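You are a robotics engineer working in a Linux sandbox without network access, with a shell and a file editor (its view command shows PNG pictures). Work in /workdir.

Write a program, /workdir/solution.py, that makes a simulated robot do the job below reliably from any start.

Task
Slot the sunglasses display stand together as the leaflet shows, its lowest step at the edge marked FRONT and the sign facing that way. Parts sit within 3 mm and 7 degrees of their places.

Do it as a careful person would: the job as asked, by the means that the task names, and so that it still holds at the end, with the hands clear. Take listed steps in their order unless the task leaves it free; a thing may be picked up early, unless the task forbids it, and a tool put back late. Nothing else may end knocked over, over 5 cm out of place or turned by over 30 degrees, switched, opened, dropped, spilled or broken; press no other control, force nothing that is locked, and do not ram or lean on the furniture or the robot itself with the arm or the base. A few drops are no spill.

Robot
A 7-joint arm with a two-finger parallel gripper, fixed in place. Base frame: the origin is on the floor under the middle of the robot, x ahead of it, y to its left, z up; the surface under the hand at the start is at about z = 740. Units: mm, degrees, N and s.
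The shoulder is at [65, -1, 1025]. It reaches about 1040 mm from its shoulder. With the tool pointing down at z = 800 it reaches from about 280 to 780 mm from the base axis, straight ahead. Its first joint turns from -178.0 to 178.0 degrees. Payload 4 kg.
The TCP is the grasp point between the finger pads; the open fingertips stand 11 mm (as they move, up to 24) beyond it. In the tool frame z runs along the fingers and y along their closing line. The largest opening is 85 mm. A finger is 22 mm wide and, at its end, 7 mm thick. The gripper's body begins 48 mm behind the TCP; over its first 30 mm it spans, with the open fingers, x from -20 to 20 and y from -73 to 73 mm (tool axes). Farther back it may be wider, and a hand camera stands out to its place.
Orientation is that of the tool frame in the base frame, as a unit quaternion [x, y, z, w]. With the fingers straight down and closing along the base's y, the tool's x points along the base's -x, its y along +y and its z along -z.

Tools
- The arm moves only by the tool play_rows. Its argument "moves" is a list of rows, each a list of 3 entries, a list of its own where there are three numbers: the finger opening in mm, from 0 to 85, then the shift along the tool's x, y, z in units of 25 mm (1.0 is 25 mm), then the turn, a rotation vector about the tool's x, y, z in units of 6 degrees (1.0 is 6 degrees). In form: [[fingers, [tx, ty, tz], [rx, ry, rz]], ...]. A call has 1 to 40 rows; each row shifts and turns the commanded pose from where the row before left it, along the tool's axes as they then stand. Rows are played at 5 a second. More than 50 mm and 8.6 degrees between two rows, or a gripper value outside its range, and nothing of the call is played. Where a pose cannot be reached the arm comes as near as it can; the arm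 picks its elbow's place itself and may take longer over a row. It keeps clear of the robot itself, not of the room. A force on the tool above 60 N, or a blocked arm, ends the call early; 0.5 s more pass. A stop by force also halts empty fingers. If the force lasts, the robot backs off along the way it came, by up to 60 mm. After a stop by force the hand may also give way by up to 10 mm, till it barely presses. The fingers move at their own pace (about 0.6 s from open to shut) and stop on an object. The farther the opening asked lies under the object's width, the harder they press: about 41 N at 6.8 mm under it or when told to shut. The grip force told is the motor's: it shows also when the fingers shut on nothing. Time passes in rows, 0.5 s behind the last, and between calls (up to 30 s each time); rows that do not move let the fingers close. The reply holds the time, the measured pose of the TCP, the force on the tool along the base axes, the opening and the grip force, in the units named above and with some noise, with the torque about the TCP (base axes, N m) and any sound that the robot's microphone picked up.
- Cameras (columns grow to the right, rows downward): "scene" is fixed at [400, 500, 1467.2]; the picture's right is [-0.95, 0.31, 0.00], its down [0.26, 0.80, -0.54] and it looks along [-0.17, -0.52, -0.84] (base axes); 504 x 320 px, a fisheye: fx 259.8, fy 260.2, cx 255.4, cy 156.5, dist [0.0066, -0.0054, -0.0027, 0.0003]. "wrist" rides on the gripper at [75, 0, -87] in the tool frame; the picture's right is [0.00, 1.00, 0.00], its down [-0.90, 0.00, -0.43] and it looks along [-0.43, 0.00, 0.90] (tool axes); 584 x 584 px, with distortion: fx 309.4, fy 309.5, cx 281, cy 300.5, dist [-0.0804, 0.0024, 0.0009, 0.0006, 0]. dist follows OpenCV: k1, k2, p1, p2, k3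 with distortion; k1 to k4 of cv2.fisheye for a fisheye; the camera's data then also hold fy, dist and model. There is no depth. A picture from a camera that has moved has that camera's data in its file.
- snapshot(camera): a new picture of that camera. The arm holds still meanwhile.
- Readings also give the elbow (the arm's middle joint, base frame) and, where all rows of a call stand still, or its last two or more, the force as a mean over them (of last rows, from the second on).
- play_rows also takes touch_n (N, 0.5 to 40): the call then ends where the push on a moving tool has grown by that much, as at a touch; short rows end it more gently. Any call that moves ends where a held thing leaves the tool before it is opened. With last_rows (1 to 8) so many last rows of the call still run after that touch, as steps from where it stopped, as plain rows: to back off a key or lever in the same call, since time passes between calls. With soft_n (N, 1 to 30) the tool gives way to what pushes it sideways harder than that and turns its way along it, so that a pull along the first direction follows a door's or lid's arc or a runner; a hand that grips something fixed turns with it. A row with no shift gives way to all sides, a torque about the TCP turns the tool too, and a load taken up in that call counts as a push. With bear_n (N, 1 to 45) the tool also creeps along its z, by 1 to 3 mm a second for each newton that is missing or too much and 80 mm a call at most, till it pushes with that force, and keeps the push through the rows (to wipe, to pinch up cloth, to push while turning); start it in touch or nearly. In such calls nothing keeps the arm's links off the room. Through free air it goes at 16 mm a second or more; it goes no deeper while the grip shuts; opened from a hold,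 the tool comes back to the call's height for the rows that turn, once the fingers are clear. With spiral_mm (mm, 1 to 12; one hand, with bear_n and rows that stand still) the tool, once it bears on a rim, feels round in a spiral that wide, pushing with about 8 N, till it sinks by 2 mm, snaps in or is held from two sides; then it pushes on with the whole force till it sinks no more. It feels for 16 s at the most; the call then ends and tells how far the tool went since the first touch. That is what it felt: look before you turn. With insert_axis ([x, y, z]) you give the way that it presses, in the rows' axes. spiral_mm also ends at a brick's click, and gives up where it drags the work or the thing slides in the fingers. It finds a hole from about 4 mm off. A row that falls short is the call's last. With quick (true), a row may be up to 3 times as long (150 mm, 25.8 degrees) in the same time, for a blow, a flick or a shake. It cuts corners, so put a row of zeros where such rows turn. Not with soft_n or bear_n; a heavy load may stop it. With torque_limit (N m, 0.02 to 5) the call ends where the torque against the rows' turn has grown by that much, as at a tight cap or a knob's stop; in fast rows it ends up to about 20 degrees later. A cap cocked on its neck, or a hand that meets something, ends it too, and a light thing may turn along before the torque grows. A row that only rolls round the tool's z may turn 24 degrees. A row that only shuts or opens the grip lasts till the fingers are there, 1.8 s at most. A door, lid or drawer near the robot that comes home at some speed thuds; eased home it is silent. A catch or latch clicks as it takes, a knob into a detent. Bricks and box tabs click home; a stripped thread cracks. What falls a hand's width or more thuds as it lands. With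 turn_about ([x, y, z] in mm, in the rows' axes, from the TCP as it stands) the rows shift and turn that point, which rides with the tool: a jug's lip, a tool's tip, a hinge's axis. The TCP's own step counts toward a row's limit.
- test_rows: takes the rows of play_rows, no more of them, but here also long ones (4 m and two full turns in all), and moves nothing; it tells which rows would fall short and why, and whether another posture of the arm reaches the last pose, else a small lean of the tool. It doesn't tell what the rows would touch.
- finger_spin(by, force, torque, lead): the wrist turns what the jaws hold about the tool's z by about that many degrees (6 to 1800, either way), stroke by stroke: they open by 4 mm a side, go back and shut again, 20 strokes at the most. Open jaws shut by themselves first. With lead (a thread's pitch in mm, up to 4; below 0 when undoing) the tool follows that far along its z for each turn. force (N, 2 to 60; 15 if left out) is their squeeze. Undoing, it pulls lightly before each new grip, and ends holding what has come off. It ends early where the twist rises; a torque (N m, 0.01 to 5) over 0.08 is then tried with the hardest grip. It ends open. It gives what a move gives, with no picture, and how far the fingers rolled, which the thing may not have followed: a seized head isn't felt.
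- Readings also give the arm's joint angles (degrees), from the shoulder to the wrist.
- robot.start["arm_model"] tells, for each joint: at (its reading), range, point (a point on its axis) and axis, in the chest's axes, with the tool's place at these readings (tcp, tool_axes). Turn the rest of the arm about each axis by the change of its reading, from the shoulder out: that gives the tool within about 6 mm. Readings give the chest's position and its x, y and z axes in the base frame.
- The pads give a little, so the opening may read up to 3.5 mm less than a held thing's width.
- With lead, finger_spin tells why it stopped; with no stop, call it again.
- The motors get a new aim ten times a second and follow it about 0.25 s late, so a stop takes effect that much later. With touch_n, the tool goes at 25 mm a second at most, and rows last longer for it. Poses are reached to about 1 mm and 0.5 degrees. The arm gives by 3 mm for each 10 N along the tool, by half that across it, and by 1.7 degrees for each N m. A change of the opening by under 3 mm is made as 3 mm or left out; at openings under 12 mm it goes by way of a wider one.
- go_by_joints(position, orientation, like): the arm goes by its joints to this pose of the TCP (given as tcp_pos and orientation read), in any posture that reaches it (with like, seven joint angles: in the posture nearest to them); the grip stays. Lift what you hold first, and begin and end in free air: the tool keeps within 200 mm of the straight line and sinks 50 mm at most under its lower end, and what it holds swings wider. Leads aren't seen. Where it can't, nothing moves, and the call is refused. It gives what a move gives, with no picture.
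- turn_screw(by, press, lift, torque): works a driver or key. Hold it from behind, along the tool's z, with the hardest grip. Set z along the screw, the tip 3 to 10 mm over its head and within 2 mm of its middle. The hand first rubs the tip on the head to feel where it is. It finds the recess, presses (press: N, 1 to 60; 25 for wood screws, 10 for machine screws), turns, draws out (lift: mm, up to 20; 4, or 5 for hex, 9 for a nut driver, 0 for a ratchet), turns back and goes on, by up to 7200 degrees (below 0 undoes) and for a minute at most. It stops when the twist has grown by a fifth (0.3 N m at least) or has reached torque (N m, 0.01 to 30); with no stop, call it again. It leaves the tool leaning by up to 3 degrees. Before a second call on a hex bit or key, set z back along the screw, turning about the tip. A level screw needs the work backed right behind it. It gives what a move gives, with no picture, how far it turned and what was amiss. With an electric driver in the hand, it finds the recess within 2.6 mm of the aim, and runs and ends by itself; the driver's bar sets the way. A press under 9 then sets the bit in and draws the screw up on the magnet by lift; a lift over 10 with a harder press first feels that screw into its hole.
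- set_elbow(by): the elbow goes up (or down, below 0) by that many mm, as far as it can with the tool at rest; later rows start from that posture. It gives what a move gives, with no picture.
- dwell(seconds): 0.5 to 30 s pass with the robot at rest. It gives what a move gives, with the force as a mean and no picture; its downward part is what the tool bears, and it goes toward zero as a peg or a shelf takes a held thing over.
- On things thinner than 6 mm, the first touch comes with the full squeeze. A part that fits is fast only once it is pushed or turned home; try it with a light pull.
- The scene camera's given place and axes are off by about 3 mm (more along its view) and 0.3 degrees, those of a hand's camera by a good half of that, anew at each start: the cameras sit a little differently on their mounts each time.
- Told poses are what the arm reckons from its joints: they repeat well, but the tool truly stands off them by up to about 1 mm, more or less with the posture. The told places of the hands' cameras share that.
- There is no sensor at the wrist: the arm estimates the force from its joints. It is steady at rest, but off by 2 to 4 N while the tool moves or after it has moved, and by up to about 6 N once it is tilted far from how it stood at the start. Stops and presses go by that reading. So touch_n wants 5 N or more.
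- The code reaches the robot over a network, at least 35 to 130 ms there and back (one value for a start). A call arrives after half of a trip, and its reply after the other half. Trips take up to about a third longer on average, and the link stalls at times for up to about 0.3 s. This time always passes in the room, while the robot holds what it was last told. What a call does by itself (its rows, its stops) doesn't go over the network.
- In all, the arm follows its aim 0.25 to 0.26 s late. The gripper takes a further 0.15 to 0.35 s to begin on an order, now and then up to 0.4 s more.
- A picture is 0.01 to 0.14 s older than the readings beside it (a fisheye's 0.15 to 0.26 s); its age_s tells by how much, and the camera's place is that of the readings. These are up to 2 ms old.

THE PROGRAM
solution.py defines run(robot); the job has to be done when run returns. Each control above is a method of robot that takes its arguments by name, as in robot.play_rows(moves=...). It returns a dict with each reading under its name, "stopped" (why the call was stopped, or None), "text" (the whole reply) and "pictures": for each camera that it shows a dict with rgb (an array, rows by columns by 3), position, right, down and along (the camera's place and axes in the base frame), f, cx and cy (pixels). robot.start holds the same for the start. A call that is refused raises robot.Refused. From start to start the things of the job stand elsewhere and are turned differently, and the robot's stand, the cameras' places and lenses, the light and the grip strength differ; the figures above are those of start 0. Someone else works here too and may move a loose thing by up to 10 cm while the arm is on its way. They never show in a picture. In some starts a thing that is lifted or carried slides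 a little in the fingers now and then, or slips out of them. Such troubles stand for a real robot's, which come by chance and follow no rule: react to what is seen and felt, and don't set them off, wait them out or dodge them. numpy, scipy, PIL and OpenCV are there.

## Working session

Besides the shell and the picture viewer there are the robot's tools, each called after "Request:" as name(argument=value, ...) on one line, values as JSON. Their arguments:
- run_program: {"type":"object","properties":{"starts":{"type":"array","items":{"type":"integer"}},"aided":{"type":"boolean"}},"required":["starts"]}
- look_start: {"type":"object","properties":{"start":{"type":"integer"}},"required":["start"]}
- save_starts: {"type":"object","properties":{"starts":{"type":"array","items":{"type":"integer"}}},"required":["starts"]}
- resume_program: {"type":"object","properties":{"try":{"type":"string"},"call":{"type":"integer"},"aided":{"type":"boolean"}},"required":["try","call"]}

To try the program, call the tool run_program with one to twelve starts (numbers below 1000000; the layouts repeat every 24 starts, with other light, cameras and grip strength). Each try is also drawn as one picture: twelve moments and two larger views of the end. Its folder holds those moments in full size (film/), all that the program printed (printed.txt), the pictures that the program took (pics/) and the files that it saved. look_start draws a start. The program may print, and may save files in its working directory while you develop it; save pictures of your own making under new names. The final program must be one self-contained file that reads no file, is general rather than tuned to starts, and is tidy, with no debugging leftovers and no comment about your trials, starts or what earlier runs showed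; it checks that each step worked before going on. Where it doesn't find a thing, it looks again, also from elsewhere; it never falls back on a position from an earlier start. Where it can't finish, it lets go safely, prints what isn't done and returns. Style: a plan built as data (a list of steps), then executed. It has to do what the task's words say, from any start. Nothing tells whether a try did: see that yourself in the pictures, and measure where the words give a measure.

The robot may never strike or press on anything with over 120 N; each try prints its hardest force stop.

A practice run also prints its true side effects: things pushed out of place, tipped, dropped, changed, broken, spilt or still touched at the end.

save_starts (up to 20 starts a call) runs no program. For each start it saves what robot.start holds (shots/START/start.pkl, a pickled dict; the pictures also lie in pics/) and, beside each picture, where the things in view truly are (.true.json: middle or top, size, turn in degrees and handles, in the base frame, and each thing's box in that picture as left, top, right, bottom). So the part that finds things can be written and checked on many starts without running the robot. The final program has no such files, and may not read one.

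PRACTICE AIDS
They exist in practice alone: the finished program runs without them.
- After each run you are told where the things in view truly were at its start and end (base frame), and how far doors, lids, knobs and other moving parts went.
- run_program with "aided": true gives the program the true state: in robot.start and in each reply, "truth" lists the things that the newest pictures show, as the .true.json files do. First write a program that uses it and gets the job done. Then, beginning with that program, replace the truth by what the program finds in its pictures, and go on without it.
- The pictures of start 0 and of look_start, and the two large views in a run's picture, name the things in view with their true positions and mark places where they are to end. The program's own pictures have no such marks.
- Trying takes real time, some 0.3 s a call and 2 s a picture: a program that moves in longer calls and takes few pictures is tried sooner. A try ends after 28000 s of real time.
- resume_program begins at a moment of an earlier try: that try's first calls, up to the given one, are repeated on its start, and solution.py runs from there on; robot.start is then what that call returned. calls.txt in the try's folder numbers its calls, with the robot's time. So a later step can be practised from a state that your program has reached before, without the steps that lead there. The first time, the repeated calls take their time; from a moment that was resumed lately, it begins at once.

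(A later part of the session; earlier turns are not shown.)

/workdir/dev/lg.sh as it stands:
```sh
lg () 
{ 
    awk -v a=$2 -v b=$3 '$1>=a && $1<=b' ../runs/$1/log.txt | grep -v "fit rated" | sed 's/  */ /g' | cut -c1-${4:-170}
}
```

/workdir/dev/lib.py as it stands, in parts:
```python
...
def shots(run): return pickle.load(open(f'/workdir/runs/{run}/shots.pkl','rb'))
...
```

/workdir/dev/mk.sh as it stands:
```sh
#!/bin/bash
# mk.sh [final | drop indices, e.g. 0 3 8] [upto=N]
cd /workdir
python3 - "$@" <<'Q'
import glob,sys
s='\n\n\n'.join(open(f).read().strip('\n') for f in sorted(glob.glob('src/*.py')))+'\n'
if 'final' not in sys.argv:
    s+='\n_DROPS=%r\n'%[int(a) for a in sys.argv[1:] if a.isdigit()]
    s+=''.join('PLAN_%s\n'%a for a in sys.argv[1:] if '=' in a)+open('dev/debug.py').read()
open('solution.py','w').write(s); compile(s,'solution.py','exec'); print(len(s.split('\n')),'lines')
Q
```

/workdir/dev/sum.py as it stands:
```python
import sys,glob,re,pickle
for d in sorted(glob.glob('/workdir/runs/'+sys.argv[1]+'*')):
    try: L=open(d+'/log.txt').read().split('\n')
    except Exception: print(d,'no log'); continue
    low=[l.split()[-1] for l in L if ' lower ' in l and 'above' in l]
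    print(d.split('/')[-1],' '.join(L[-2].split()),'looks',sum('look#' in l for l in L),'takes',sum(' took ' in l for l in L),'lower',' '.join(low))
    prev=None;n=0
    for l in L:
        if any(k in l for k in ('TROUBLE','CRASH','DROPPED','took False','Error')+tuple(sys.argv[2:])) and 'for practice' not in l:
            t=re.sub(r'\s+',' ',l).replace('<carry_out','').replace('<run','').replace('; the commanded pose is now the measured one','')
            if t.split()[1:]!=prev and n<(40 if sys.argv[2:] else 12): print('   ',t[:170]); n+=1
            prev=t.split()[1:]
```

Request:
run_program(starts=[208,209,210,211,212,213,214,215,216,217,218,219])

```text
start 208: the program ran to its end; ended at 1422 s after 996 calls; force stops 0; side effects: none; picture: runs/035_start208/film.png
truly, at the start (base frame, mm): stepped side middle [183.0, 641.0, 838.0], turned -148.0 degrees; stepped side middle [251.0, 683.0, 838.0], turned -148.0 degrees; cross rail middle [567.0, 171.0, 767.0], turned -39.0 degrees; red nose rest middle [377.0, 234.0, 750.0], turned -55.0 degrees; cross rail middle [604.0, 216.0, 767.0], turned -39.0 degrees; yellow nose rest middle [498.0, 122.0, 772.0], turned -66.0 degrees; cross rail middle [640.0, 261.0, 767.0], turned -39.0 degrees; blue nose rest middle [733.0, 124.0, 750.0], turned -104.0 degrees; header sign middle [111.0, 596.0, 785.0], turned -58.0 degrees; right display stand parts board middle [580.0, 187.0, 751.0], turned -39.0 degrees
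truly, at the end (base frame, mm): stepped side middle [456.0, 364.0, 832.0], turned -45.0 degrees; stepped side middle [357.0, 463.0, 832.0], turned -45.0 degrees; cross rail middle [428.0, 436.0, 862.0], turned -45.0 degrees; red nose rest middle [367.0, 374.0, 801.0], turned 135.0 degrees; cross rail middle [367.0, 374.0, 786.0], turned 135.0 degrees; yellow nose rest middle [397.0, 404.0, 839.0], turned -45.0 degrees; cross rail middle [397.0, 404.0, 824.0], turned -45.0 degrees; blue nose rest middle [428.0, 436.0, 877.0], turned 134.0 degrees; header sign middle [453.0, 460.0, 922.0], turned -45.0 degrees; right display stand parts board middle [579.0, 186.0, 751.0], turned -39.0 degrees; display base middle [406.0, 413.0, 749.0], turned -45.0 degrees
red nose rest: a move was stopped in row 5: the held thing left the tool; the commanded pose is now the measured one
sign: a move was stopped in row 6: the held thing left the tool; the commanded pose is now the measured one
sign: the sign is not in the fingers
sign: a move was stopped in row 4: the held thing left the tool; the commanded pose is now the measured one
sign: a move was the held thing left the tool; the commanded pose is now the measured one
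The stand is built.

start 209: the program ran to its end; ended at 861 s after 633 calls; force stops 0; side effects: none; picture: runs/035_start209/film.png
truly, at the start (base frame, mm): stepped side middle [501.0, 462.0, 838.0], turned 171.0 degrees; stepped side middle [581.0, 450.0, 838.0], turned 171.0 degrees; cross rail middle [487.0, -175.0, 767.0], turned -91.0 degrees; red nose rest middle [564.0, -22.0, 750.0], turned 138.0 degrees; cross rail middle [545.0, -176.0, 767.0], turned -91.0 degrees; yellow nose rest middle [319.0, -294.0, 750.0], turned 40.0 degrees; cross rail middle [603.0, -177.0, 767.0], turned -91.0 degrees; blue nose rest middle [428.0, -268.0, 772.0], turned 100.0 degrees; header sign middle [417.0, 475.0, 785.0], turned -99.0 degrees; display base middle [529.0, 105.0, 749.0], turned -90.0 degrees; right display stand parts board middle [507.0, -176.0, 751.0], turned -91.0 degrees; display stand leaflet middle [817.0, 231.0, 873.0], turned -101.0 degrees
truly, at the end (base frame, mm): stepped side middle [529.0, 35.0, 832.0], turned -90.0 degrees; stepped side middle [529.0, 175.0, 832.0], turned -90.0 degrees; cross rail middle [516.0, 106.0, 824.0], turned 90.0 degrees; red nose rest middle [473.0, 105.0, 801.0], turned 90.0 degrees; cross rail middle [473.0, 105.0, 786.0], turned 90.0 degrees; yellow nose rest middle [517.0, 106.0, 839.0], turned -90.0 degrees; cross rail middle [560.0, 105.0, 862.0], turned -90.0 degrees; blue nose rest middle [560.0, 105.0, 877.0], turned 90.0 degrees; header sign middle [595.0, 105.0, 922.0], turned -90.0 degrees; display base middle [529.0, 105.0, 749.0], turned -90.0 degrees; left display stand parts board middle [497.0, 463.0, 757.0], turned -99.0 degrees; display stand leaflet middle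 [817.0, 231.0, 873.0], turned -101.0 degrees
The stand is built.

start 210: the program ran to its end; ended at 757 s after 552 calls; force stops 0; side effects: none; picture: runs/035_start210/film.png
truly, at the start (base frame, mm): stepped side middle [76.0, 732.0, 838.0], turned -129.0 degrees; stepped side middle [127.0, 794.0, 838.0], turned -129.0 degrees; cross rail middle [546.0, 245.0, 767.0], turned -55.0 degrees; red nose rest middle [497.0, 178.0, 772.0], turned 73.0 degrees; cross rail middle [594.0, 278.0, 767.0], turned -55.0 degrees; yellow nose rest middle [426.0, 196.0, 750.0], turned 131.0 degrees; cross rail middle [641.0, 312.0, 767.0], turned -55.0 degrees; blue nose rest middle [517.0, 219.0, 772.0], turned -69.0 degrees; header sign middle [23.0, 666.0, 785.0], turned -39.0 degrees; display base middle [300.0, 519.0, 749.0], turned -45.0 degrees; left display stand parts board middle [73.0, 728.0, 757.0], turned -39.0 degrees
truly, at the end (base frame, mm): stepped side middle [251.0, 569.0, 832.0], turned -45.0 degrees; stepped side middle [350.0, 470.0, 832.0], turned -45.0 degrees; cross rail middle [261.0, 480.0, 786.0], turned -45.0 degrees; red nose rest middle [261.0, 480.0, 801.0], turned 135.0 degrees; cross rail middle [291.0, 510.0, 824.0], turned 135.0 degrees; yellow nose rest middle [291.0, 510.0, 839.0], turned 135.0 degrees; cross rail middle [322.0, 541.0, 862.0], turned -45.0 degrees; blue nose rest middle [322.0, 542.0, 877.0], turned -45.0 degrees; header sign middle [346.0, 566.0, 922.0], turned -45.0 degrees; display base middle [300.0, 519.0, 749.0], turned -45.0 degrees; right display stand parts board middle [563.0, 257.0, 751.0], turned -55.0 degrees; left display stand parts board middle [73.0, 728.0, 757.0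], turned -39.0 degrees
The stand is built.

start 211: the program ran to its end; ended at 739 s after 519 calls; force stops 0; side effects: none; picture: runs/035_start211/film.png
truly, at the start (base frame, mm): stepped side middle [163.0, 653.0, 838.0], turned -129.0 degrees; stepped side middle [212.0, 716.0, 838.0], turned -129.0 degrees; cross rail middle [546.0, 207.0, 767.0], turned -41.0 degrees; red nose rest middle [542.0, 82.0, 772.0], turned -63.0 degrees; cross rail middle [585.0, 251.0, 767.0], turned -41.0 degrees; yellow nose rest middle [616.0, 399.0, 750.0], turned 113.0 degrees; cross rail middle [623.0, 294.0, 767.0], turned -41.0 degrees; blue nose rest middle [511.0, 125.0, 772.0], turned 10.0 degrees; header sign middle [110.0, 587.0, 785.0], turned -39.0 degrees; right display stand parts board middle [560.0, 222.0, 751.0], turned -41.0 degrees; display base middle [371.0, 448.0, 749.0], turned -45.0 degrees; display stand leaflet middle [596.0, 659.0, 873.0], turned -56.0 degrees
truly, at the end (base frame, mm): stepped side middle [322.0, 498.0, 832.0], turned -45.0 degrees; stepped side middle [421.0, 399.0, 832.0], turned -45.0 degrees; cross rail middle [393.0, 471.0, 862.0], turned -45.0 degrees; red nose rest middle [332.0, 409.0, 801.0], turned -46.0 degrees; cross rail middle [332.0, 409.0, 786.0], turned -45.0 degrees; yellow nose rest middle [363.0, 439.0, 839.0], turned 135.0 degrees; cross rail middle [362.0, 439.0, 824.0], turned -45.0 degrees; blue nose rest middle [393.0, 471.0, 877.0], turned -45.0 degrees; header sign middle [418.0, 495.0, 922.0], turned -45.0 degrees; display base middle [371.0, 448.0, 749.0], turned -45.0 degrees; left display stand parts board middle [159.0, 649.0, 757.0], turned -39.0 degrees;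 display stand leaflet middle [596.0, 659.0, 873.0], turned -56.0 degrees
The stand is built.

start 212: the program ran to its end; ended at 576 s after 409 calls; force stops 0; side effects: none; picture: runs/035_start212/film.png
truly, at the start (base frame, mm): stepped side middle [212.0, 670.0, 838.0], turned -137.0 degrees; stepped side middle [271.0, 725.0, 838.0], turned -137.0 degrees; cross rail middle [680.0, 157.0, 767.0], turned -71.0 degrees; red nose rest middle [626.0, 118.0, 772.0], turned 92.0 degrees; cross rail middle [735.0, 176.0, 767.0], turned -71.0 degrees; yellow nose rest middle [625.0, 204.0, 772.0], turned 65.0 degrees; cross rail middle [790.0, 195.0, 767.0], turned -71.0 degrees; blue nose rest middle [664.0, 44.0, 772.0], turned -159.0 degrees; header sign middle [150.0, 612.0, 785.0], turned -47.0 degrees; right display stand parts board middle [699.0, 163.0, 751.0], turned -71.0 degrees; display base middle [477.0, 413.0, 749.0], turned -45.0 degrees
truly, at the end (base frame, mm): stepped side middle [427.0, 463.0, 832.0], turned -45.0 degrees; stepped side middle [526.0, 364.0, 832.0], turned -45.0 degrees; cross rail middle [437.0, 374.0, 786.0], turned -45.0 degrees; red nose rest middle [437.0, 373.0, 801.0], turned -45.0 degrees; cross rail middle [467.0, 404.0, 824.0], turned -45.0 degrees; yellow nose rest middle [468.0, 404.0, 839.0], turned -45.0 degrees; cross rail middle [498.0, 435.0, 862.0], turned 135.0 degrees; blue nose rest middle [499.0, 434.0, 877.0], turned -45.0 degrees; header sign middle [523.0, 459.0, 922.0], turned -45.0 degrees; right display stand parts board middle [697.0, 163.0, 751.0], turned -70.0 degrees; display base middle [477.0, 413.0, 749.0], turned -45.0 degrees
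The stand is built.

start 213: the program ran to its end; ended at 1053 s after 761 calls; force stops 0; side effects: none; picture: runs/035_start213/film.png
truly, at the start (base frame, mm): stepped side middle [578.0, 469.0, 838.0], turned 171.0 degrees; stepped side middle [657.0, 456.0, 838.0], turned 171.0 degrees; cross rail middle [553.0, -196.0, 767.0], turned -90.0 degrees; red nose rest middle [519.0, -294.0, 772.0], turned 76.0 degrees; cross rail middle [611.0, -196.0, 767.0], turned -90.0 degrees; yellow nose rest middle [378.0, -273.0, 750.0], turned 162.0 degrees; cross rail middle [669.0, -196.0, 767.0], turned -90.0 degrees; blue nose rest middle [503.0, -141.0, 772.0], turned -143.0 degrees; header sign middle [494.0, 483.0, 785.0], turned -99.0 degrees; right display stand parts board middle [573.0, -196.0, 751.0], turned -90.0 degrees; display base middle [579.0, 105.0, 749.0], turned -90.0 degrees
truly, at the end (base frame, mm): stepped side middle [579.0, 35.0, 832.0], turned -90.0 degrees; stepped side middle [579.0, 175.0, 832.0], turned -90.0 degrees; cross rail middle [524.0, 105.0, 786.0], turned 90.0 degrees; red nose rest middle [524.0, 105.0, 801.0], turned -90.0 degrees; cross rail middle [567.0, 106.0, 824.0], turned -90.0 degrees; yellow nose rest middle [567.0, 106.0, 839.0], turned -90.0 degrees; cross rail middle [611.0, 106.0, 862.0], turned -90.0 degrees; blue nose rest middle [611.0, 106.0, 877.0], turned -90.0 degrees; header sign middle [645.0, 105.0, 922.0], turned -90.0 degrees; display base middle [579.0, 105.0, 749.0], turned -90.0 degrees; right display stand parts board middle [574.0, -196.0, 751.0], turned -90.0 degrees; display stand leaflet middle [896.0, 74.0, 873.0], turned -108.0 degrees
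red nose rest: a move was stopped in row 5: the held thing left the tool; the commanded pose is now the measured one
blue nose rest: a move was stopped in row 5: the held thing left the tool; the commanded pose is now the measured one
The stand is built.

start 214: the program ran to its end; ended at 581 s after 422 calls; force stops 0; side effects: none; picture: runs/035_start214/film.png
truly, at the start (base frame, mm): stepped side middle [523.0, 451.0, 838.0], turned -167.0 degrees; stepped side middle [601.0, 468.0, 838.0], turned -167.0 degrees; cross rail middle [472.0, -206.0, 767.0], turned -87.0 degrees; red nose rest middle [435.0, -131.0, 772.0], turned 30.0 degrees; cross rail middle [530.0, -203.0, 767.0], turned -87.0 degrees; yellow nose rest middle [364.0, -136.0, 772.0], turned -120.0 degrees; cross rail middle [588.0, -201.0, 767.0], turned -87.0 degrees; blue nose rest middle [557.0, -183.0, 772.0], turned -75.0 degrees; header sign middle [440.0, 432.0, 785.0], turned -77.0 degrees; right display stand parts board middle [492.0, -205.0, 751.0], turned -87.0 degrees; display base middle [529.0, 55.0, 749.0], turned -90.0 degrees
truly, at the end (base frame, mm): stepped side middle [529.0, 125.0, 832.0], turned -90.0 degrees; stepped side middle [529.0, -15.0, 832.0], turned -90.0 degrees; cross rail middle [560.0, 55.0, 862.0], turned 90.0 degrees; red nose rest middle [473.0, 55.0, 801.0], turned 90.0 degrees; cross rail middle [473.0, 55.0, 786.0], turned 90.0 degrees; yellow nose rest middle [516.0, 55.0, 839.0], turned 90.0 degrees; cross rail middle [516.0, 55.0, 824.0], turned 90.0 degrees; blue nose rest middle [561.0, 55.0, 877.0], turned -90.0 degrees; header sign middle [595.0, 55.0, 922.0], turned -90.0 degrees; display base middle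 [529.0, 55.0, 749.0], turned -90.0 degrees; right display stand parts board middle [491.0, -205.0, 751.0], turned -87.0 degrees; display stand leaflet middle [837.0, 126.0, 873.0], turned -90.0 degrees
The stand is built.

start 215: the program ran to its end; ended at 840 s after 609 calls; force stops 0; side effects: none; picture: runs/035_start215/film.png
truly, at the start (base frame, mm): stepped side middle [149.0, 691.0, 838.0], turned -114.0 degrees; stepped side middle [182.0, 764.0, 838.0], turned -114.0 degrees; cross rail middle [595.0, 229.0, 767.0], turned -46.0 degrees; red nose rest middle [757.0, 378.0, 750.0], turned -167.0 degrees; cross rail middle [637.0, 270.0, 767.0], turned -46.0 degrees; yellow nose rest middle [494.0, 193.0, 772.0], turned -140.0 degrees; cross rail middle [678.0, 310.0, 767.0], turned -46.0 degrees; blue nose rest middle [552.0, 83.0, 750.0], turned 157.0 degrees; header sign middle [114.0, 614.0, 785.0], turned -24.0 degrees; right display stand parts board middle [610.0, 243.0, 751.0], turned -46.0 degrees; display base middle [441.0, 448.0, 749.0], turned -45.0 degrees
truly, at the end (base frame, mm): stepped side middle [392.0, 498.0, 832.0], turned -45.0 degrees; stepped side middle [491.0, 399.0, 832.0], turned -45.0 degrees; cross rail middle [433.0, 439.0, 824.0], turned -45.0 degrees; red nose rest middle [401.0, 409.0, 801.0], turned 135.0 degrees; cross rail middle [402.0, 409.0, 786.0], turned 135.0 degrees; yellow nose rest middle [433.0, 440.0, 839.0], turned -45.0 degrees; cross rail middle [463.0, 471.0, 862.0], turned -45.0 degrees; blue nose rest middle [463.0, 471.0, 877.0], turned -45.0 degrees; header sign middle [488.0, 494.0, 922.0], turned -45.0 degrees; display base middle [441.0, 448.0, 749.0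], turned -45.0 degrees; right display stand parts board middle [609.0, 243.0, 751.0], turned -46.0 degrees; display stand leaflet middle [690.0, 614.0, 873.0], turned -26.0 degrees
right side: the side does not sit in its place
The stand is built.

start 216: the program ran to its end; ended at 1088 s after 776 calls; force stops 0; side effects: none; picture: runs/035_start216/film.png
truly, at the start (base frame, mm): stepped side middle [103.0, 675.0, 838.0], turned -116.0 degrees; stepped side middle [138.0, 747.0, 838.0], turned -116.0 degrees; cross rail middle [519.0, 239.0, 767.0], turned -51.0 degrees; red nose rest middle [447.0, 171.0, 772.0], turned 33.0 degrees; cross rail middle [564.0, 275.0, 767.0], turned -51.0 degrees; yellow nose rest middle [722.0, 335.0, 750.0], turned 13.0 degrees; cross rail middle [609.0, 312.0, 767.0], turned -51.0 degrees; blue nose rest middle [501.0, 130.0, 772.0], turned -53.0 degrees; header sign middle [66.0, 598.0, 785.0], turned -26.0 degrees; left display stand parts board middle [101.0, 670.0, 757.0], turned -26.0 degrees; display base middle [335.0, 484.0, 749.0], turned -45.0 degrees
truly, at the end (base frame, mm): stepped side middle [285.0, 533.0, 832.0], turned -45.0 degrees; stepped side middle [384.0, 434.0, 832.0], turned -45.0 degrees; cross rail middle [295.0, 443.0, 786.0], turned -45.0 degrees; red nose rest middle [295.0, 443.0, 801.0], turned 135.0 degrees; cross rail middle [325.0, 474.0, 824.0], turned -45.0 degrees; yellow nose rest middle [326.0, 474.0, 839.0], turned 136.0 degrees; cross rail middle [357.0, 505.0, 862.0], turned -45.0 degrees; blue nose rest middle [357.0, 505.0, 877.0], turned -45.0 degrees; header sign middle [380.0, 530.0, 922.0], turned -45.0 degrees; display base middle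 [335.0, 484.0, 749.0], turned -45.0 degrees; right display stand parts board middle [533.0, 250.0, 751.0], turned -51.0 degrees; display stand leaflet middle [509.0, 735.0, 873.0], turned -54.0 degrees; left display stand parts board middle [101.0, 670.0, 757.0], turned -26.0 degrees
left side: the side does not sit in its place
lowest rail: a move was stopped in row 6: the held thing left the tool; the commanded pose is now the measured one
lowest rail: a move was stopped in row 4: the held thing left the tool; the commanded pose is now the measured one
The stand is built.

start 217: the program ran to its end; ended at 511 s after 394 calls; force stops 0; side effects: none; picture: runs/035_start217/film.png
truly, at the start (base frame, mm): stepped side middle [218.0, 654.0, 838.0], turned -152.0 degrees; stepped side middle [289.0, 692.0, 838.0], turned -152.0 degrees; cross rail middle [610.0, 214.0, 767.0], turned -63.0 degrees; red nose rest middle [538.0, 244.0, 772.0], turned -49.0 degrees; cross rail middle [661.0, 240.0, 767.0], turned -63.0 degrees; yellow nose rest middle [674.0, 279.0, 772.0], turned -165.0 degrees; cross rail middle [713.0, 266.0, 767.0], turned -63.0 degrees; blue nose rest middle [521.0, 188.0, 772.0], turned 166.0 degrees; header sign middle [143.0, 614.0, 785.0], turned -62.0 degrees; display base middle [441.0, 448.0, 749.0], turned -45.0 degrees; left display stand parts board middle [214.0, 652.0, 757.0], turned -62.0 degrees
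truly, at the end (base frame, mm): stepped side middle [490.0, 399.0, 832.0], turned -45.0 degrees; stepped side middle [391.0, 498.0, 832.0], turned -45.0 degrees; cross rail middle [402.0, 409.0, 786.0], turned -45.0 degrees; red nose rest middle [402.0, 409.0, 801.0], turned -46.0 degrees; cross rail middle [432.0, 439.0, 824.0], turned 135.0 degrees; yellow nose rest middle [432.0, 439.0, 839.0], turned 135.0 degrees; cross rail middle [463.0, 471.0, 862.0], turned 135.0 degrees; blue nose rest middle [463.0, 471.0, 877.0], turned 135.0 degrees; header sign middle [487.0, 494.0, 922.0], turned -45.0 degrees; display base middle [441.0, 448.0, 749.0], turned -45.0 degrees; right display stand parts board middle [627.0, 223.0, 751.0], turned -64.0 degrees; left display stand parts board middle [214.0, 652.0, 757.0], turned -62.0 degrees; display stand leaflet middle [734.0, 608.0, 873.0], turned -60.0 degrees
The stand is built.

start 218: the program ran to its end; ended at 687 s after 489 calls; force stops 0; side effects: none; picture: runs/035_start218/film.png
truly, at the start (base frame, mm): stepped side middle [170.0, 666.0, 838.0], turned -135.0 degrees; stepped side middle [227.0, 723.0, 838.0], turned -135.0 degrees; cross rail middle [513.0, 231.0, 767.0], turned -30.0 degrees; red nose rest middle [435.0, 221.0, 772.0], turned -179.0 degrees; cross rail middle [542.0, 281.0, 767.0], turned -30.0 degrees; yellow nose rest middle [404.0, 251.0, 772.0], turned -149.0 degrees; cross rail middle [571.0, 331.0, 767.0], turned -30.0 degrees; blue nose rest middle [509.0, 119.0, 772.0], turned -85.0 degrees; header sign middle [111.0, 606.0, 785.0], turned -45.0 degrees; left display stand parts board middle [167.0, 663.0, 757.0], turned -45.0 degrees; display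 base middle [335.0, 484.0, 749.0], turned -45.0 degrees
truly, at the end (base frame, mm): stepped side middle [286.0, 533.0, 832.0], turned -45.0 degrees; stepped side middle [385.0, 434.0, 832.0], turned -45.0 degrees; cross rail middle [358.0, 506.0, 862.0], turned -45.0 degrees; red nose rest middle [296.0, 444.0, 801.0], turned 135.0 degrees; cross rail middle [327.0, 475.0, 824.0], turned -45.0 degrees; yellow nose rest middle [327.0, 475.0, 839.0], turned -45.0 degrees; cross rail middle [296.0, 444.0, 786.0], turned -45.0 degrees; blue nose rest middle [358.0, 506.0, 877.0], turned 135.0 degrees; header sign middle [382.0, 530.0, 922.0], turned -45.0 degrees; display base middle [335.0, 484.0, 749.0], turned -45.0 degrees; left display stand parts board middle [168.0, 664.0, 757.0], turned -45.0 degrees; display stand leaflet middle [549.0, 724.0, 873.0], turned -39.0 degrees
middle rail: the stand is not where it was
The stand is built.

start 219: the program ran to its end; ended at 809 s after 580 calls; force stops 0; side effects: none; picture: runs/035_start219/film.png
truly, at the start (base frame, mm): stepped side middle [113.0, 756.0, 838.0], turned -138.0 degrees; stepped side middle [173.0, 809.0, 838.0], turned -138.0 degrees; cross rail middle [546.0, 315.0, 767.0], turned -49.0 degrees; red nose rest middle [584.0, 224.0, 772.0], turned -141.0 degrees; cross rail middle [589.0, 353.0, 767.0], turned -49.0 degrees; yellow nose rest middle [597.0, 108.0, 750.0], turned -32.0 degrees; cross rail middle [633.0, 391.0, 767.0], turned -49.0 degrees; blue nose rest middle [528.0, 230.0, 772.0], turned -65.0 degrees; header sign middle [50.0, 699.0, 785.0], turned -48.0 degrees; right display stand parts board middle [561.0, 328.0, 751.0], turned -49.0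 degrees
truly, at the end (base frame, mm): stepped side middle [321.0, 569.0, 832.0], turned -45.0 degrees; stepped side middle [420.0, 470.0, 832.0], turned -45.0 degrees; cross rail middle [331.0, 480.0, 786.0], turned -45.0 degrees; red nose rest middle [331.0, 480.0, 801.0], turned 135.0 degrees; cross rail middle [362.0, 510.0, 824.0], turned 135.0 degrees; yellow nose rest middle [362.0, 511.0, 839.0], turned -45.0 degrees; cross rail middle [393.0, 542.0, 862.0], turned 135.0 degrees; blue nose rest middle [392.0, 542.0, 877.0], turned 135.0 degrees; header sign middle [417.0, 566.0, 922.0], turned -45.0 degrees; display base middle [370.0, 519.0, 749.0], turned -45.0 degrees; display stand leaflet middle [625.0, 669.0, 873.0], turned -43.0 degrees; left display stand parts board middle [110.0, 752.0, 757.0], turned -48.0 degrees; right display stand parts board middle [560.0, 328.0, 751.0], turned -49.0 degrees
left side: the side does not sit in its place
The stand is built.
```

```bash
cd /workdir/dev; python3 sum.py 035
```

```text
035_start208 1421.7 END 9 looks 115 takes 20 lower 2.1 0.3 0.3 0.1 0.9 -0.9 2.0 0.4 1.4 1.5 0.0 2.1 0.4 -0.4 -0.6
     415.2 TROUBLE reach<follow<travel<aim_at a move was stopped in row 5: the held thing left the tool
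     926.2 TROUBLE reach<follow<travel<aim_at a move was stopped in row 6: the held thing left the tool
     989.3 TROUBLE expect_load<take<carry<advance the sign is not in the fingers
    1112.5 TROUBLE feel<put<carry<advance a move was stopped in row 4: the held thing left the tool
    1204.4 TROUBLE swing<follow<travel<aim_at a move was the held thing left the tool
035_start209 861.3 END 9 looks 74 takes 14 lower 1.3 0.6 0.2 0.8 0.3 3.2 1.9 -0.5 1.1 -1.3 1.6 0.2 -1.6
     352.6 took False
035_start210 756.8 END 9 looks 69 takes 12 lower 1.4 1.2 0.6 -1.2 -0.6 0.3 0.2 1.0 1.6 0.4 -0.8
     244.2 took False
035_start211 739.0 END 9 looks 70 takes 11 lower 1.3 -0.0 0.1 0.2 0.1 1.4 1.5 0.3 1.5 0.9 0.8
035_start212 576.2 END 9 looks 52 takes 9 lower 1.4 1.2 -0.2 0.1 0.2 0.5 1.2 -0.1 -1.3
035_start213 1053.5 END 9 looks 90 takes 15 lower 1.6 2.4 0.1 -2.1 0.1 -0.2 -3.0 2.6 -1.9 1.6 -1.0 1.5 -2.6
     382.1 TROUBLE reach<follow<travel<aim_at a move was stopped in row 5: the held thing left the tool
035_start214 581.0 END 9 looks 54 takes 9 lower 1.4 5.8 -0.3 1.2 0.7 0.5 0.2 0.2 -0.4
035_start215 839.9 END 9 looks 79 takes 13 lower 0.7 -0.2 12.5 0.9 0.1 0.3 0.0 0.9 0.4 -0.1 0.1 1.0 0.2 -0.3
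     134.5 TROUBLE accept<put<carry<advance the side does not sit in its place
035_start216 1087.5 END 9 looks 92 takes 15 lower 1.3 0.4 1.6 -0.8 11.2 -0.2 0.4 0.4 2.3 -0.7 0.4 0.5 28.4 2.2
     102.8 TROUBLE accept<put<carry<advance the side does not sit in its place
     224.1 TROUBLE feel<lift<take<carry a move was stopped in row 6: the held thing left the tool
     270.0 TROUBLE reach<follow<travel<aim_at a move was stopped in row 4: the held thing left the tool
035_start217 510.6 END 9 looks 55 takes 9 lower 1.3 13.4 2.0 2.9 0.8 0.4 -0.0 0.5 1.7 0.1
035_start218 687.2 END 9 looks 66 takes 10 lower 0.9 11.4 11.5 0.8 0.7 -0.3 -0.2 0.6 0.6 0.3 0.7 14.4 -0.3
     221.2 TROUBLE measure_spot<aim_at<put<carry the stand is not where it was
035_start219 808.5 END 9 looks 74 takes 12 lower 1.6 -0.1 10.9 1.5 -0.5 -0.1 0.6 0.5 4.5 -0.6 1.3 0.3 -0.4
     113.4 TROUBLE accept<put<carry<advance the side does not sit in its place
```

View /workdir/runs/035_start208/film.png

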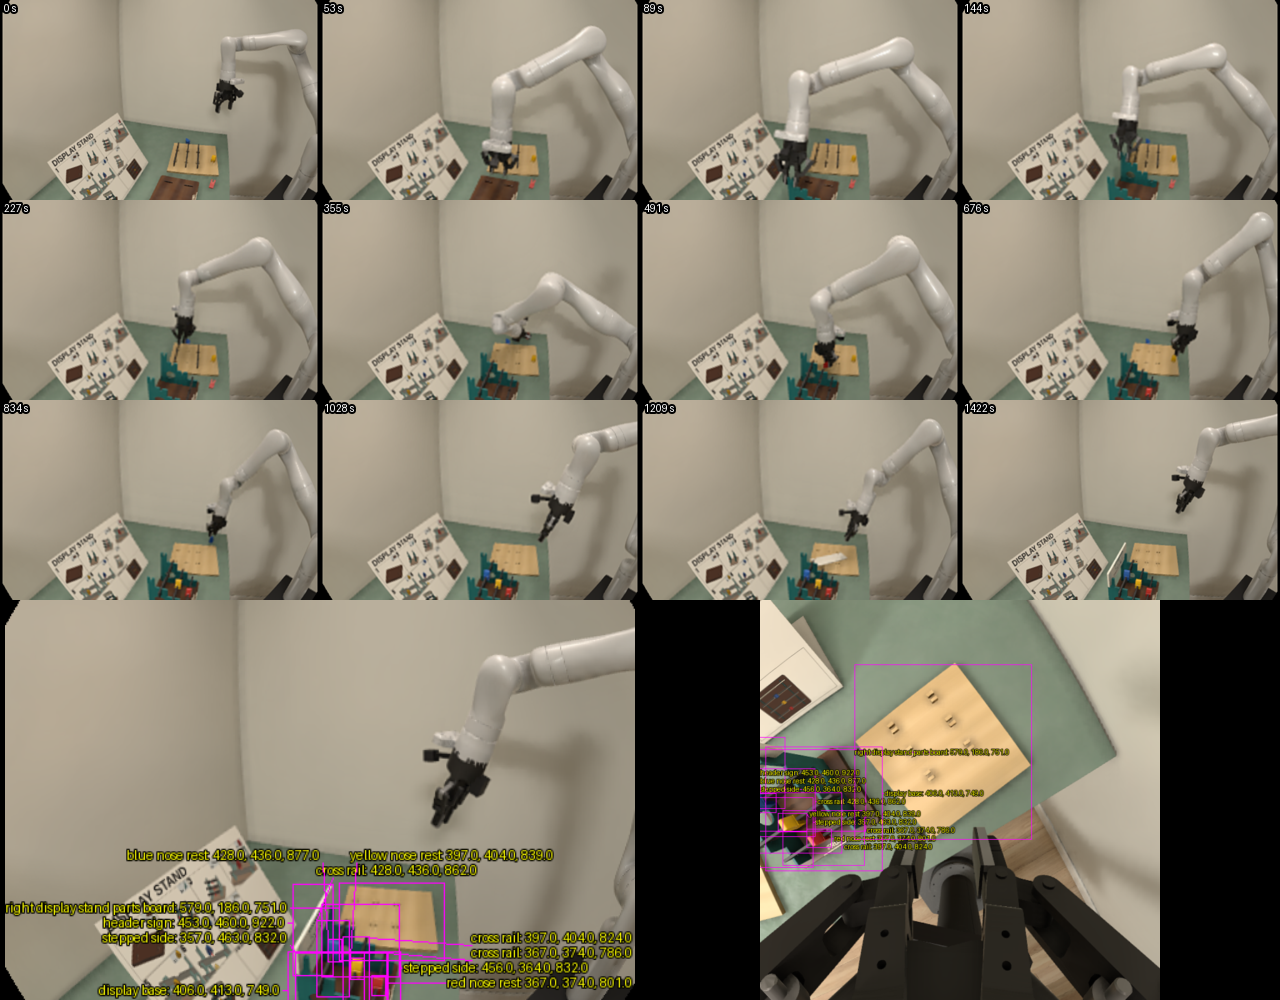

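```bash
cd /workdir/dev; . lg.sh; lg 035_start218 195 250 190; ls ../shots | head -80 | tr '\n' ' '; ls ../shots/3 ../shots/3/pics
```

```text
 196.2 grip 18 -> 18.1 0.0
 207.1 went 2 [550. 277. 840.] q [ 17. 50. -20. 73. 11. 63. 115.] w 18.1
 207.1 look#21 reach_for<carry<advance
 207.1 fit reach_for RAIL 1 [ 0.28 -0.52 -0.01 -0.2 0.01 -0.1 ] 152 0.97 0.93 ok
 207.1 took True
 210.9 play glide<feel<take 11 z 779.4 aim 779.9 F [1.5, -2.3, 1.5] w 18.1 0.0 []
 212.4 grip 0 -> 6.1 33.5
 213.2 play glide<feel<take 1 z 779.7 aim 779.7 F [1.4, -2.2, 1.5] w 6.1 33.5 []
 215.1 play glide<feel<lift 6 z 811.7 aim 811.7 F [1.7, 0.0, -0.5] w 6.1 33.1 []
 215.1 look#22 lift<take<carry
 215.1 fit has_moved RAIL_BOARD 1 [ 0.93 0.67 0. 0. 0. -0.01] 148 0.68 0.63 ok
 221.2 went 2 [327. 474. 886.] q [52. 39. -9. 81. 0. 58. 76.] w 6.1
 221.2 look#23 aim_at<put<carry
 221.2 fit hold [-0.1 0.14 -0.01 0.12 -0.2 0.29] 66 0.8 0.27
 221.2 fit hold [-0.57 0.22 -0.52 0.15 0.71 0.23] 62 0.89 0.88
 221.2 fit hold [-0.58 0.22 -0.53 0.15 0.73 0.23] 62 0.89 0.88
 221.2 hold [-0.57 0.22 -0.52] [0.15 0.71 0.23]
 221.2 fit measure_spot BASE 4 [0.67 1.09 0. 0. 0. 0.39] 576 0.47 0.23 BAD
 221.2 TROUBLE measure_spot<aim_at<put<carry the stand is not where it was
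 221.2 look#24 free_hand<carry_out<run
 221.2 fit hold [-0.21 0. -0.07 -0.02 0.03 -0.1 ] 62 0.84 0.83
 221.2 fit hold [-0.33 -0. -0.3 -0.02 0.06 -0.09] 62 0.82 0.81
 221.2 fit hold [-0.33 -0. -0.34 -0.02 0.01 -0.09] 62 0.82 0.81
 221.2 hold [-0.21 0. -0.07] [-0.02 0.03 -0.1 ]
 236.5 went 2 [170. 666. 821.] q [ 85. 66. 10. 36. -5. 82. -124.] w 6.1
 236.5 look#25 aim_at<put<free_hand
 236.5 fit hold [-0.02 0.22 0.03 0.2 -0.31 0.07] 64 0.83 0.24
 236.5 fit hold [ 0.2 0.22 0.96 0.21 -0.53 0.06] 64 0.89 0.69
 236.5 fit hold [ 0.19 0.22 1.04 0.21 -0.42 0.06] 64 0.89 0.69
 236.5 hold [0.2 0.22 0.96] [ 0.21 -0.53 0.06]
 236.5 fit has_moved SIDE_BOARD 1 [-0.72 0.33 0. 0. 0. -0.07] 168 0.77 0.73 ok
 239.2 play glide<feel<put 4 z 806.8 aim 807.1 F [0.6, -1.2, 0.6] w 6.1 33.2 []
 246.7 play glide<feel<lower 20 stopped in row 18: the force on the tool changed by as much as was ask z 779.8 aim 768.1 F [1.7, -0.9, 1.9] w 6.1 33.4 []
 248.0 play glide<lower<put 3 z 779.8 aim 775.8 F [2.1, -2.4, 6.2] w 6.1 33.1 []
 249.0 play glide<lower<put 2 z 779.8 aim 779.1 F [1.7, -2.2, 3.4] w 6.1 33.2 []
 249.0 lower True above home -0.3
0 1 10 100 101 102 103 104 105 106 107 108 109 11 110 111 112 113 114 115 116 117 118 119 12 120 121 122 123 124 125 126 127 128 129 13 130 131 132 133 134 135 136 137 138 139 14 15 16 17 18 19 2 20 21 22 23 3 4 5 6 7 8 9 ../shots/3:
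pics
start.pkl

../shots/3/pics:
000_scene.json
000_scene.png
000_scene.true.json
000_wrist.json
000_wrist.png
000_wrist.true.json
```

```bash
cd /workdir/dev; python3 s.py 035_start218 23 24; cat s.py
```

```text
from lib import *
a=sys.argv[1:]; run=a[0]
idx=[int(x) for x in a[1:] if x.isdigit()]
show(run,idx,min(3,len(idx)),460 if len(idx)>2 else 700,'raw' not in a)
```

View /workdir/dev/a.png

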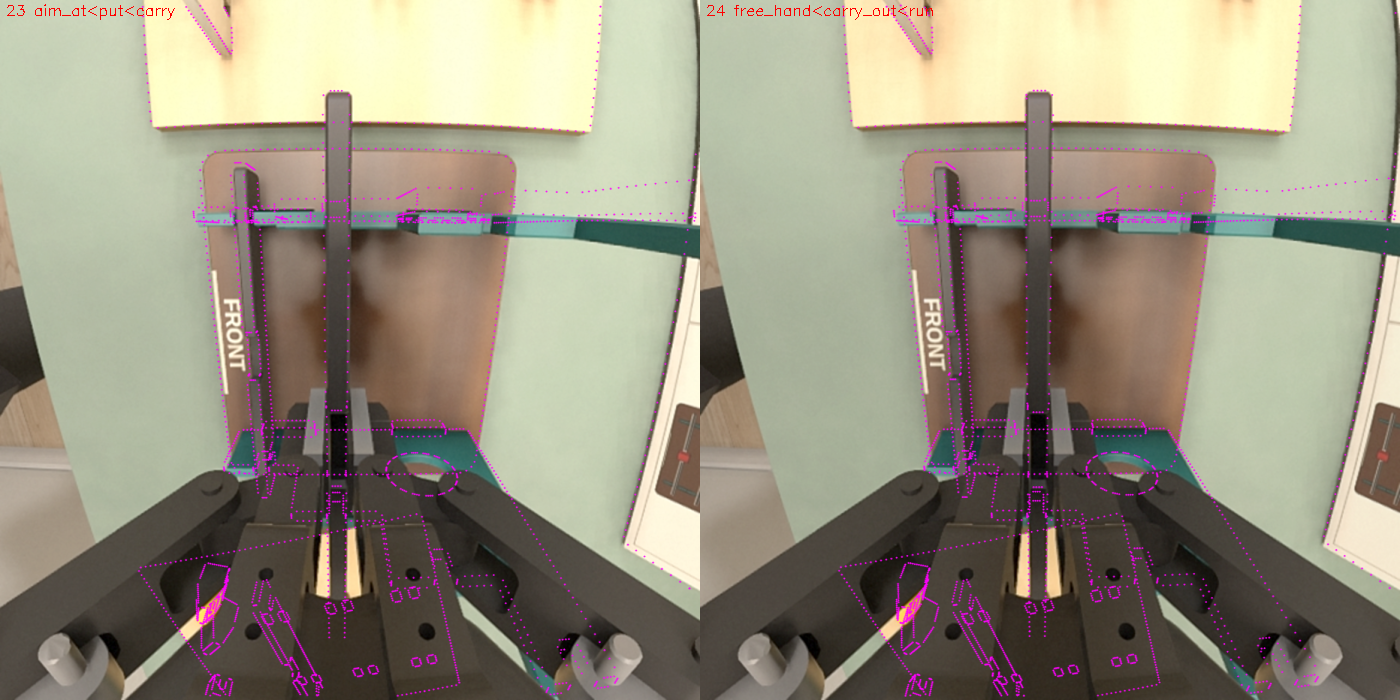

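```bash
cd /workdir/dev; cat lib.py | head -40; cat > t.py <<'E'
from lib import *
import pickle,glob,cv2
tiles=[]
for d in sorted(glob.glob('/workdir/runs/035_*')):
    S_=pickle.load(open(d+'/shots.pkl','rb'))
    best=None
    for s in S_:
        L=[t for t in S_[-1]['things'] if t[0]=='LEAFLET']
        if not L: continue
        P=L[0][1]
        u,v=np.meshgrid(np.linspace(-210,210,420),np.linspace(1,0,282))
        pts=np.dstack([u,96*v,265*v])@P[:3,:3].T+P[:3,3]
        loc=(pts-s['camera'][:3,3])@s['camera'][:3,:3]
        x,y=loc[...,0]/np.maximum(loc[...,2],1),loc[...,1]/np.maximum(loc[...,2],1)
        r2=x*x+y*y; g=1-0.08*r2+0.0024*r2*r2
        px=np.dstack([x*g*309+285,y*g*309+295]).astype('f4')
        ok=((px>0)&(px<584)).all(-1)&(r2<3)&(px[...,1]<400)
        sc=ok.mean()/np.linalg.norm(loc[141,210])**0.3
        if best is None or sc>best[0]: best=(sc,cv2.remap(s['rgb'],px,None,cv2.INTER_LINEAR)*(r2<3)[...,None].astype('u1'))
    tiles.append(best[1]); del S_
im=np.vstack([np.hstack(tiles[k:k+3]) for k in range(0,12,3)])
cv2.imwrite('a.png',im[...,::-1])
E
python3 t.py
```

```text
import glob,pickle,json,sys,time
exec('\n\n'.join(open(f).read() for f in sorted(glob.glob('/workdir/src/*.py'))))
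def shots(run): return pickle.load(open(f'/workdir/runs/{run}/shots.pkl','rb'))
def draw(view,items,scale=3,crop=None,gamma=0.75):
    im=(255*(view.rgb[...,::-1]/255.)**gamma).astype('u1')
    im=cv2.resize(im,None,fx=scale,fy=scale,interpolation=cv2.INTER_CUBIC)
    allp=[]
    for it in items:
        shape,place=it[:2]; others=it[2] if len(it)>2 else []
        P=apply(place,shape.points); seen=view.unhidden(P,[(shape,place,-.15)]+others)
        for u in view.project(P[seen]):
            allp.append(u); cv2.circle(im,tuple(np.rint(((u+.5)*scale-.5)*16).astype(int)),16,(255,0,255),-1,cv2.LINE_AA,4)
    if crop=='auto' and allp:
        a=np.array(allp); crop=(*np.maximum(a.min(0)-15,0),*(a.max(0)+15))
    if crop is not None and crop!='auto':
        c=(np.array(crop)*scale).astype(int); im=im[c[1]:c[3],c[0]:c[2]]
    return im
def tile(ims,cols,path='/workdir/dev/a.png'):
    H=max(i.shape[0] for i in ims);W=max(i.shape[1] for i in ims)
    ims=[np.pad(i,((0,H-i.shape[0]),(0,W-i.shape[1]),(0,0))) for i in ims]
    while len(ims)%cols: ims.append(ims[0]*0)
    cv2.imwrite(path,np.vstack([np.hstack(ims[k:k+cols]) for k in range(0,len(ims),cols)]))
np.set_printoptions(precision=2,suppress=True,linewidth=170)
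def views(run,idx=None):
    out=[]
    for s in shots(run):
        if 'wrist' in s['pictures']:
            v=View(s['pictures']['wrist']); v.tool=v.told@inverse(MOUNT); v.opening=s.get('grip',85.2); out.append(v)
    return out if idx is None else [out[i] for i in idx]
def handof(v,m=3): return (hand_shape(round(v.opening)),v.camera@inverse(MOUNT),m)
def fitpart(shape,place,vs,doubt,others=[],search=True):
    c=pose(shape.middle)
    f=lambda x: place@c@pose(x[:3],x[3:6])@inverse(c)
    m=align([(v,shape,[handof(v)]+others) for v in vs],lambda x:[inverse(v.camera)@f(x) for v in vs],doubt,search)
    return f(m.values),m
def calib(vs,place):
    f=lambda x: place@pose(x[:3],(0,0,x[3]))
    def model(x): return [inverse(v.told@pose(x[4:7],x[7:10])@pose(x[10+6*i:13+6*i],x[13+6*i:16+6*i]))@f(x) for i,v in enumerate(vs)]
    m=align([(v,BASE,[handof(v)]) for v in vs],lambda x:model(np.r_[x,np.zeros(6*len(vs))]),[3,3,1,1,2,2,2,.2,.2,.2])
    x0=np.r_[m.values,np.zeros(6*len(vs))]
```

View /workdir/dev/a.png

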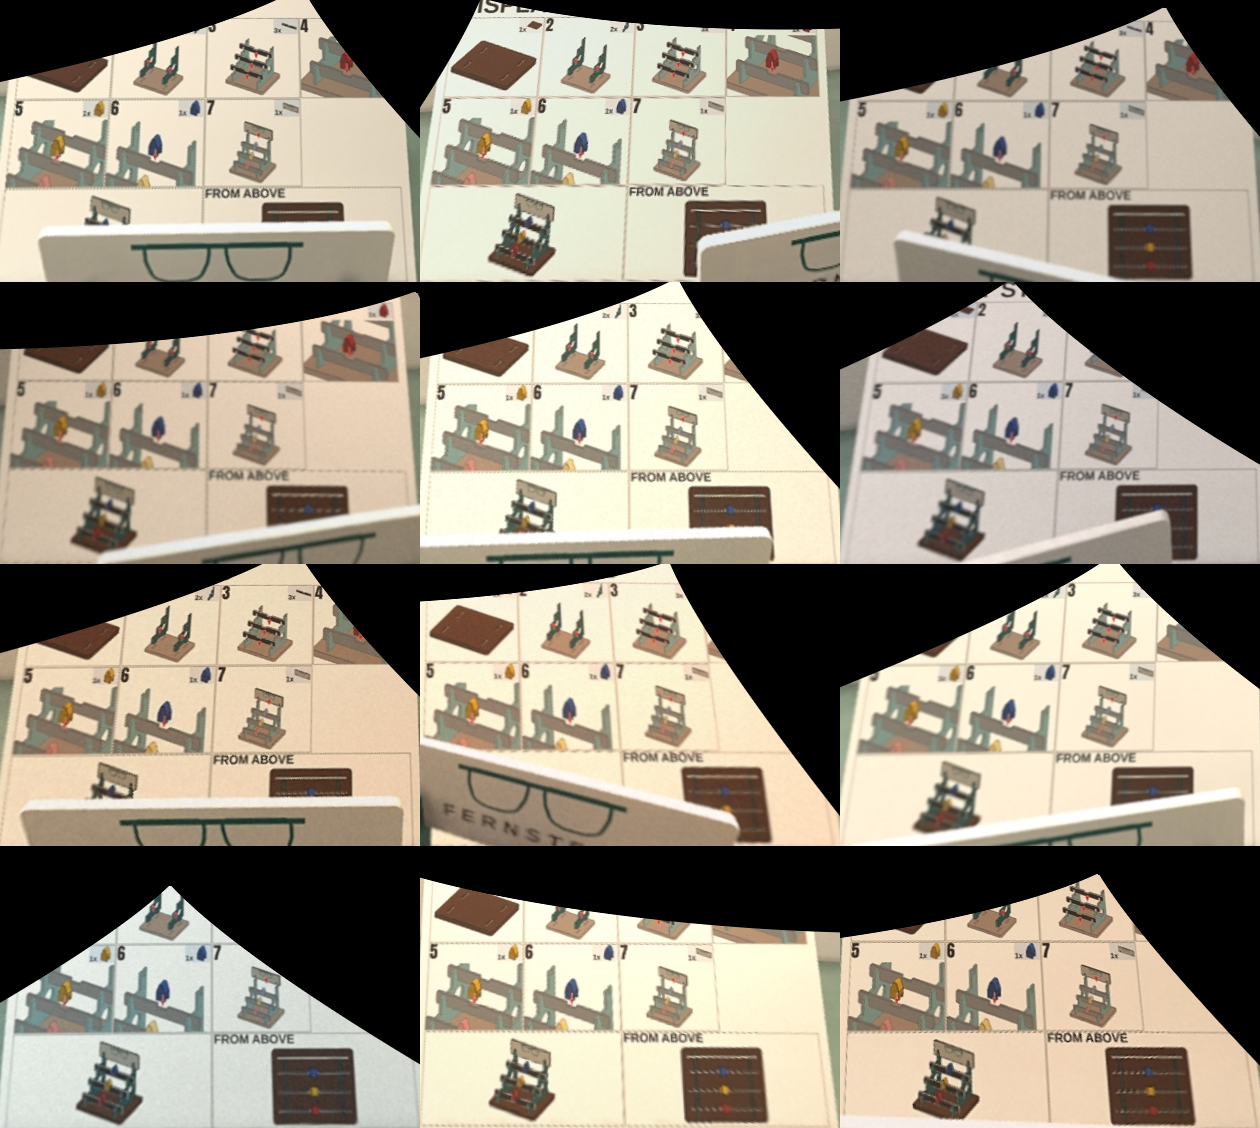

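```bash
cd /workdir; dev/mk.sh final; grep -nE 'open\(|pickle|truth|print\(|import ' solution.py; python3 - <<'E'
import ast,re
s=open('/workdir/solution.py').read(); t=ast.parse(s)
names=[]
for n in ast.walk(t):
    if isinstance(n,(ast.FunctionDef,ast.ClassDef)): names.append(n.name)
for n in t.body:
    if isinstance(n,ast.Assign):
        for x in ast.walk(n.targets[0]):
            if isinstance(x,ast.Name): names.append(x.id)
for n in ast.walk(t):
    if isinstance(n,ast.Attribute) and isinstance(n.ctx,ast.Store): names.append(n.attr)
print('used once:',sorted({n for n in names if len(re.findall(r'\b'+n+r'\b',s))<2}))
E
cp solution.py dev/final_a.py
```

```text
2385 lines
3:import collections
4:import contextlib
5:import functools
6:import itertools
8:import cv2
9:import numpy as np
10:from scipy.ndimage import gaussian_filter1d, grey_dilation
11:from scipy.sparse.csgraph import dijkstra
12:from scipy.spatial import ConvexHull
13:from scipy.spatial.transform import Rotation
2131:                print(f"{step.name}: {trouble}")
2384:    print("Not done: " + ", ".join(undone) if undone else "The stand is built.")
used once: ['run']
```

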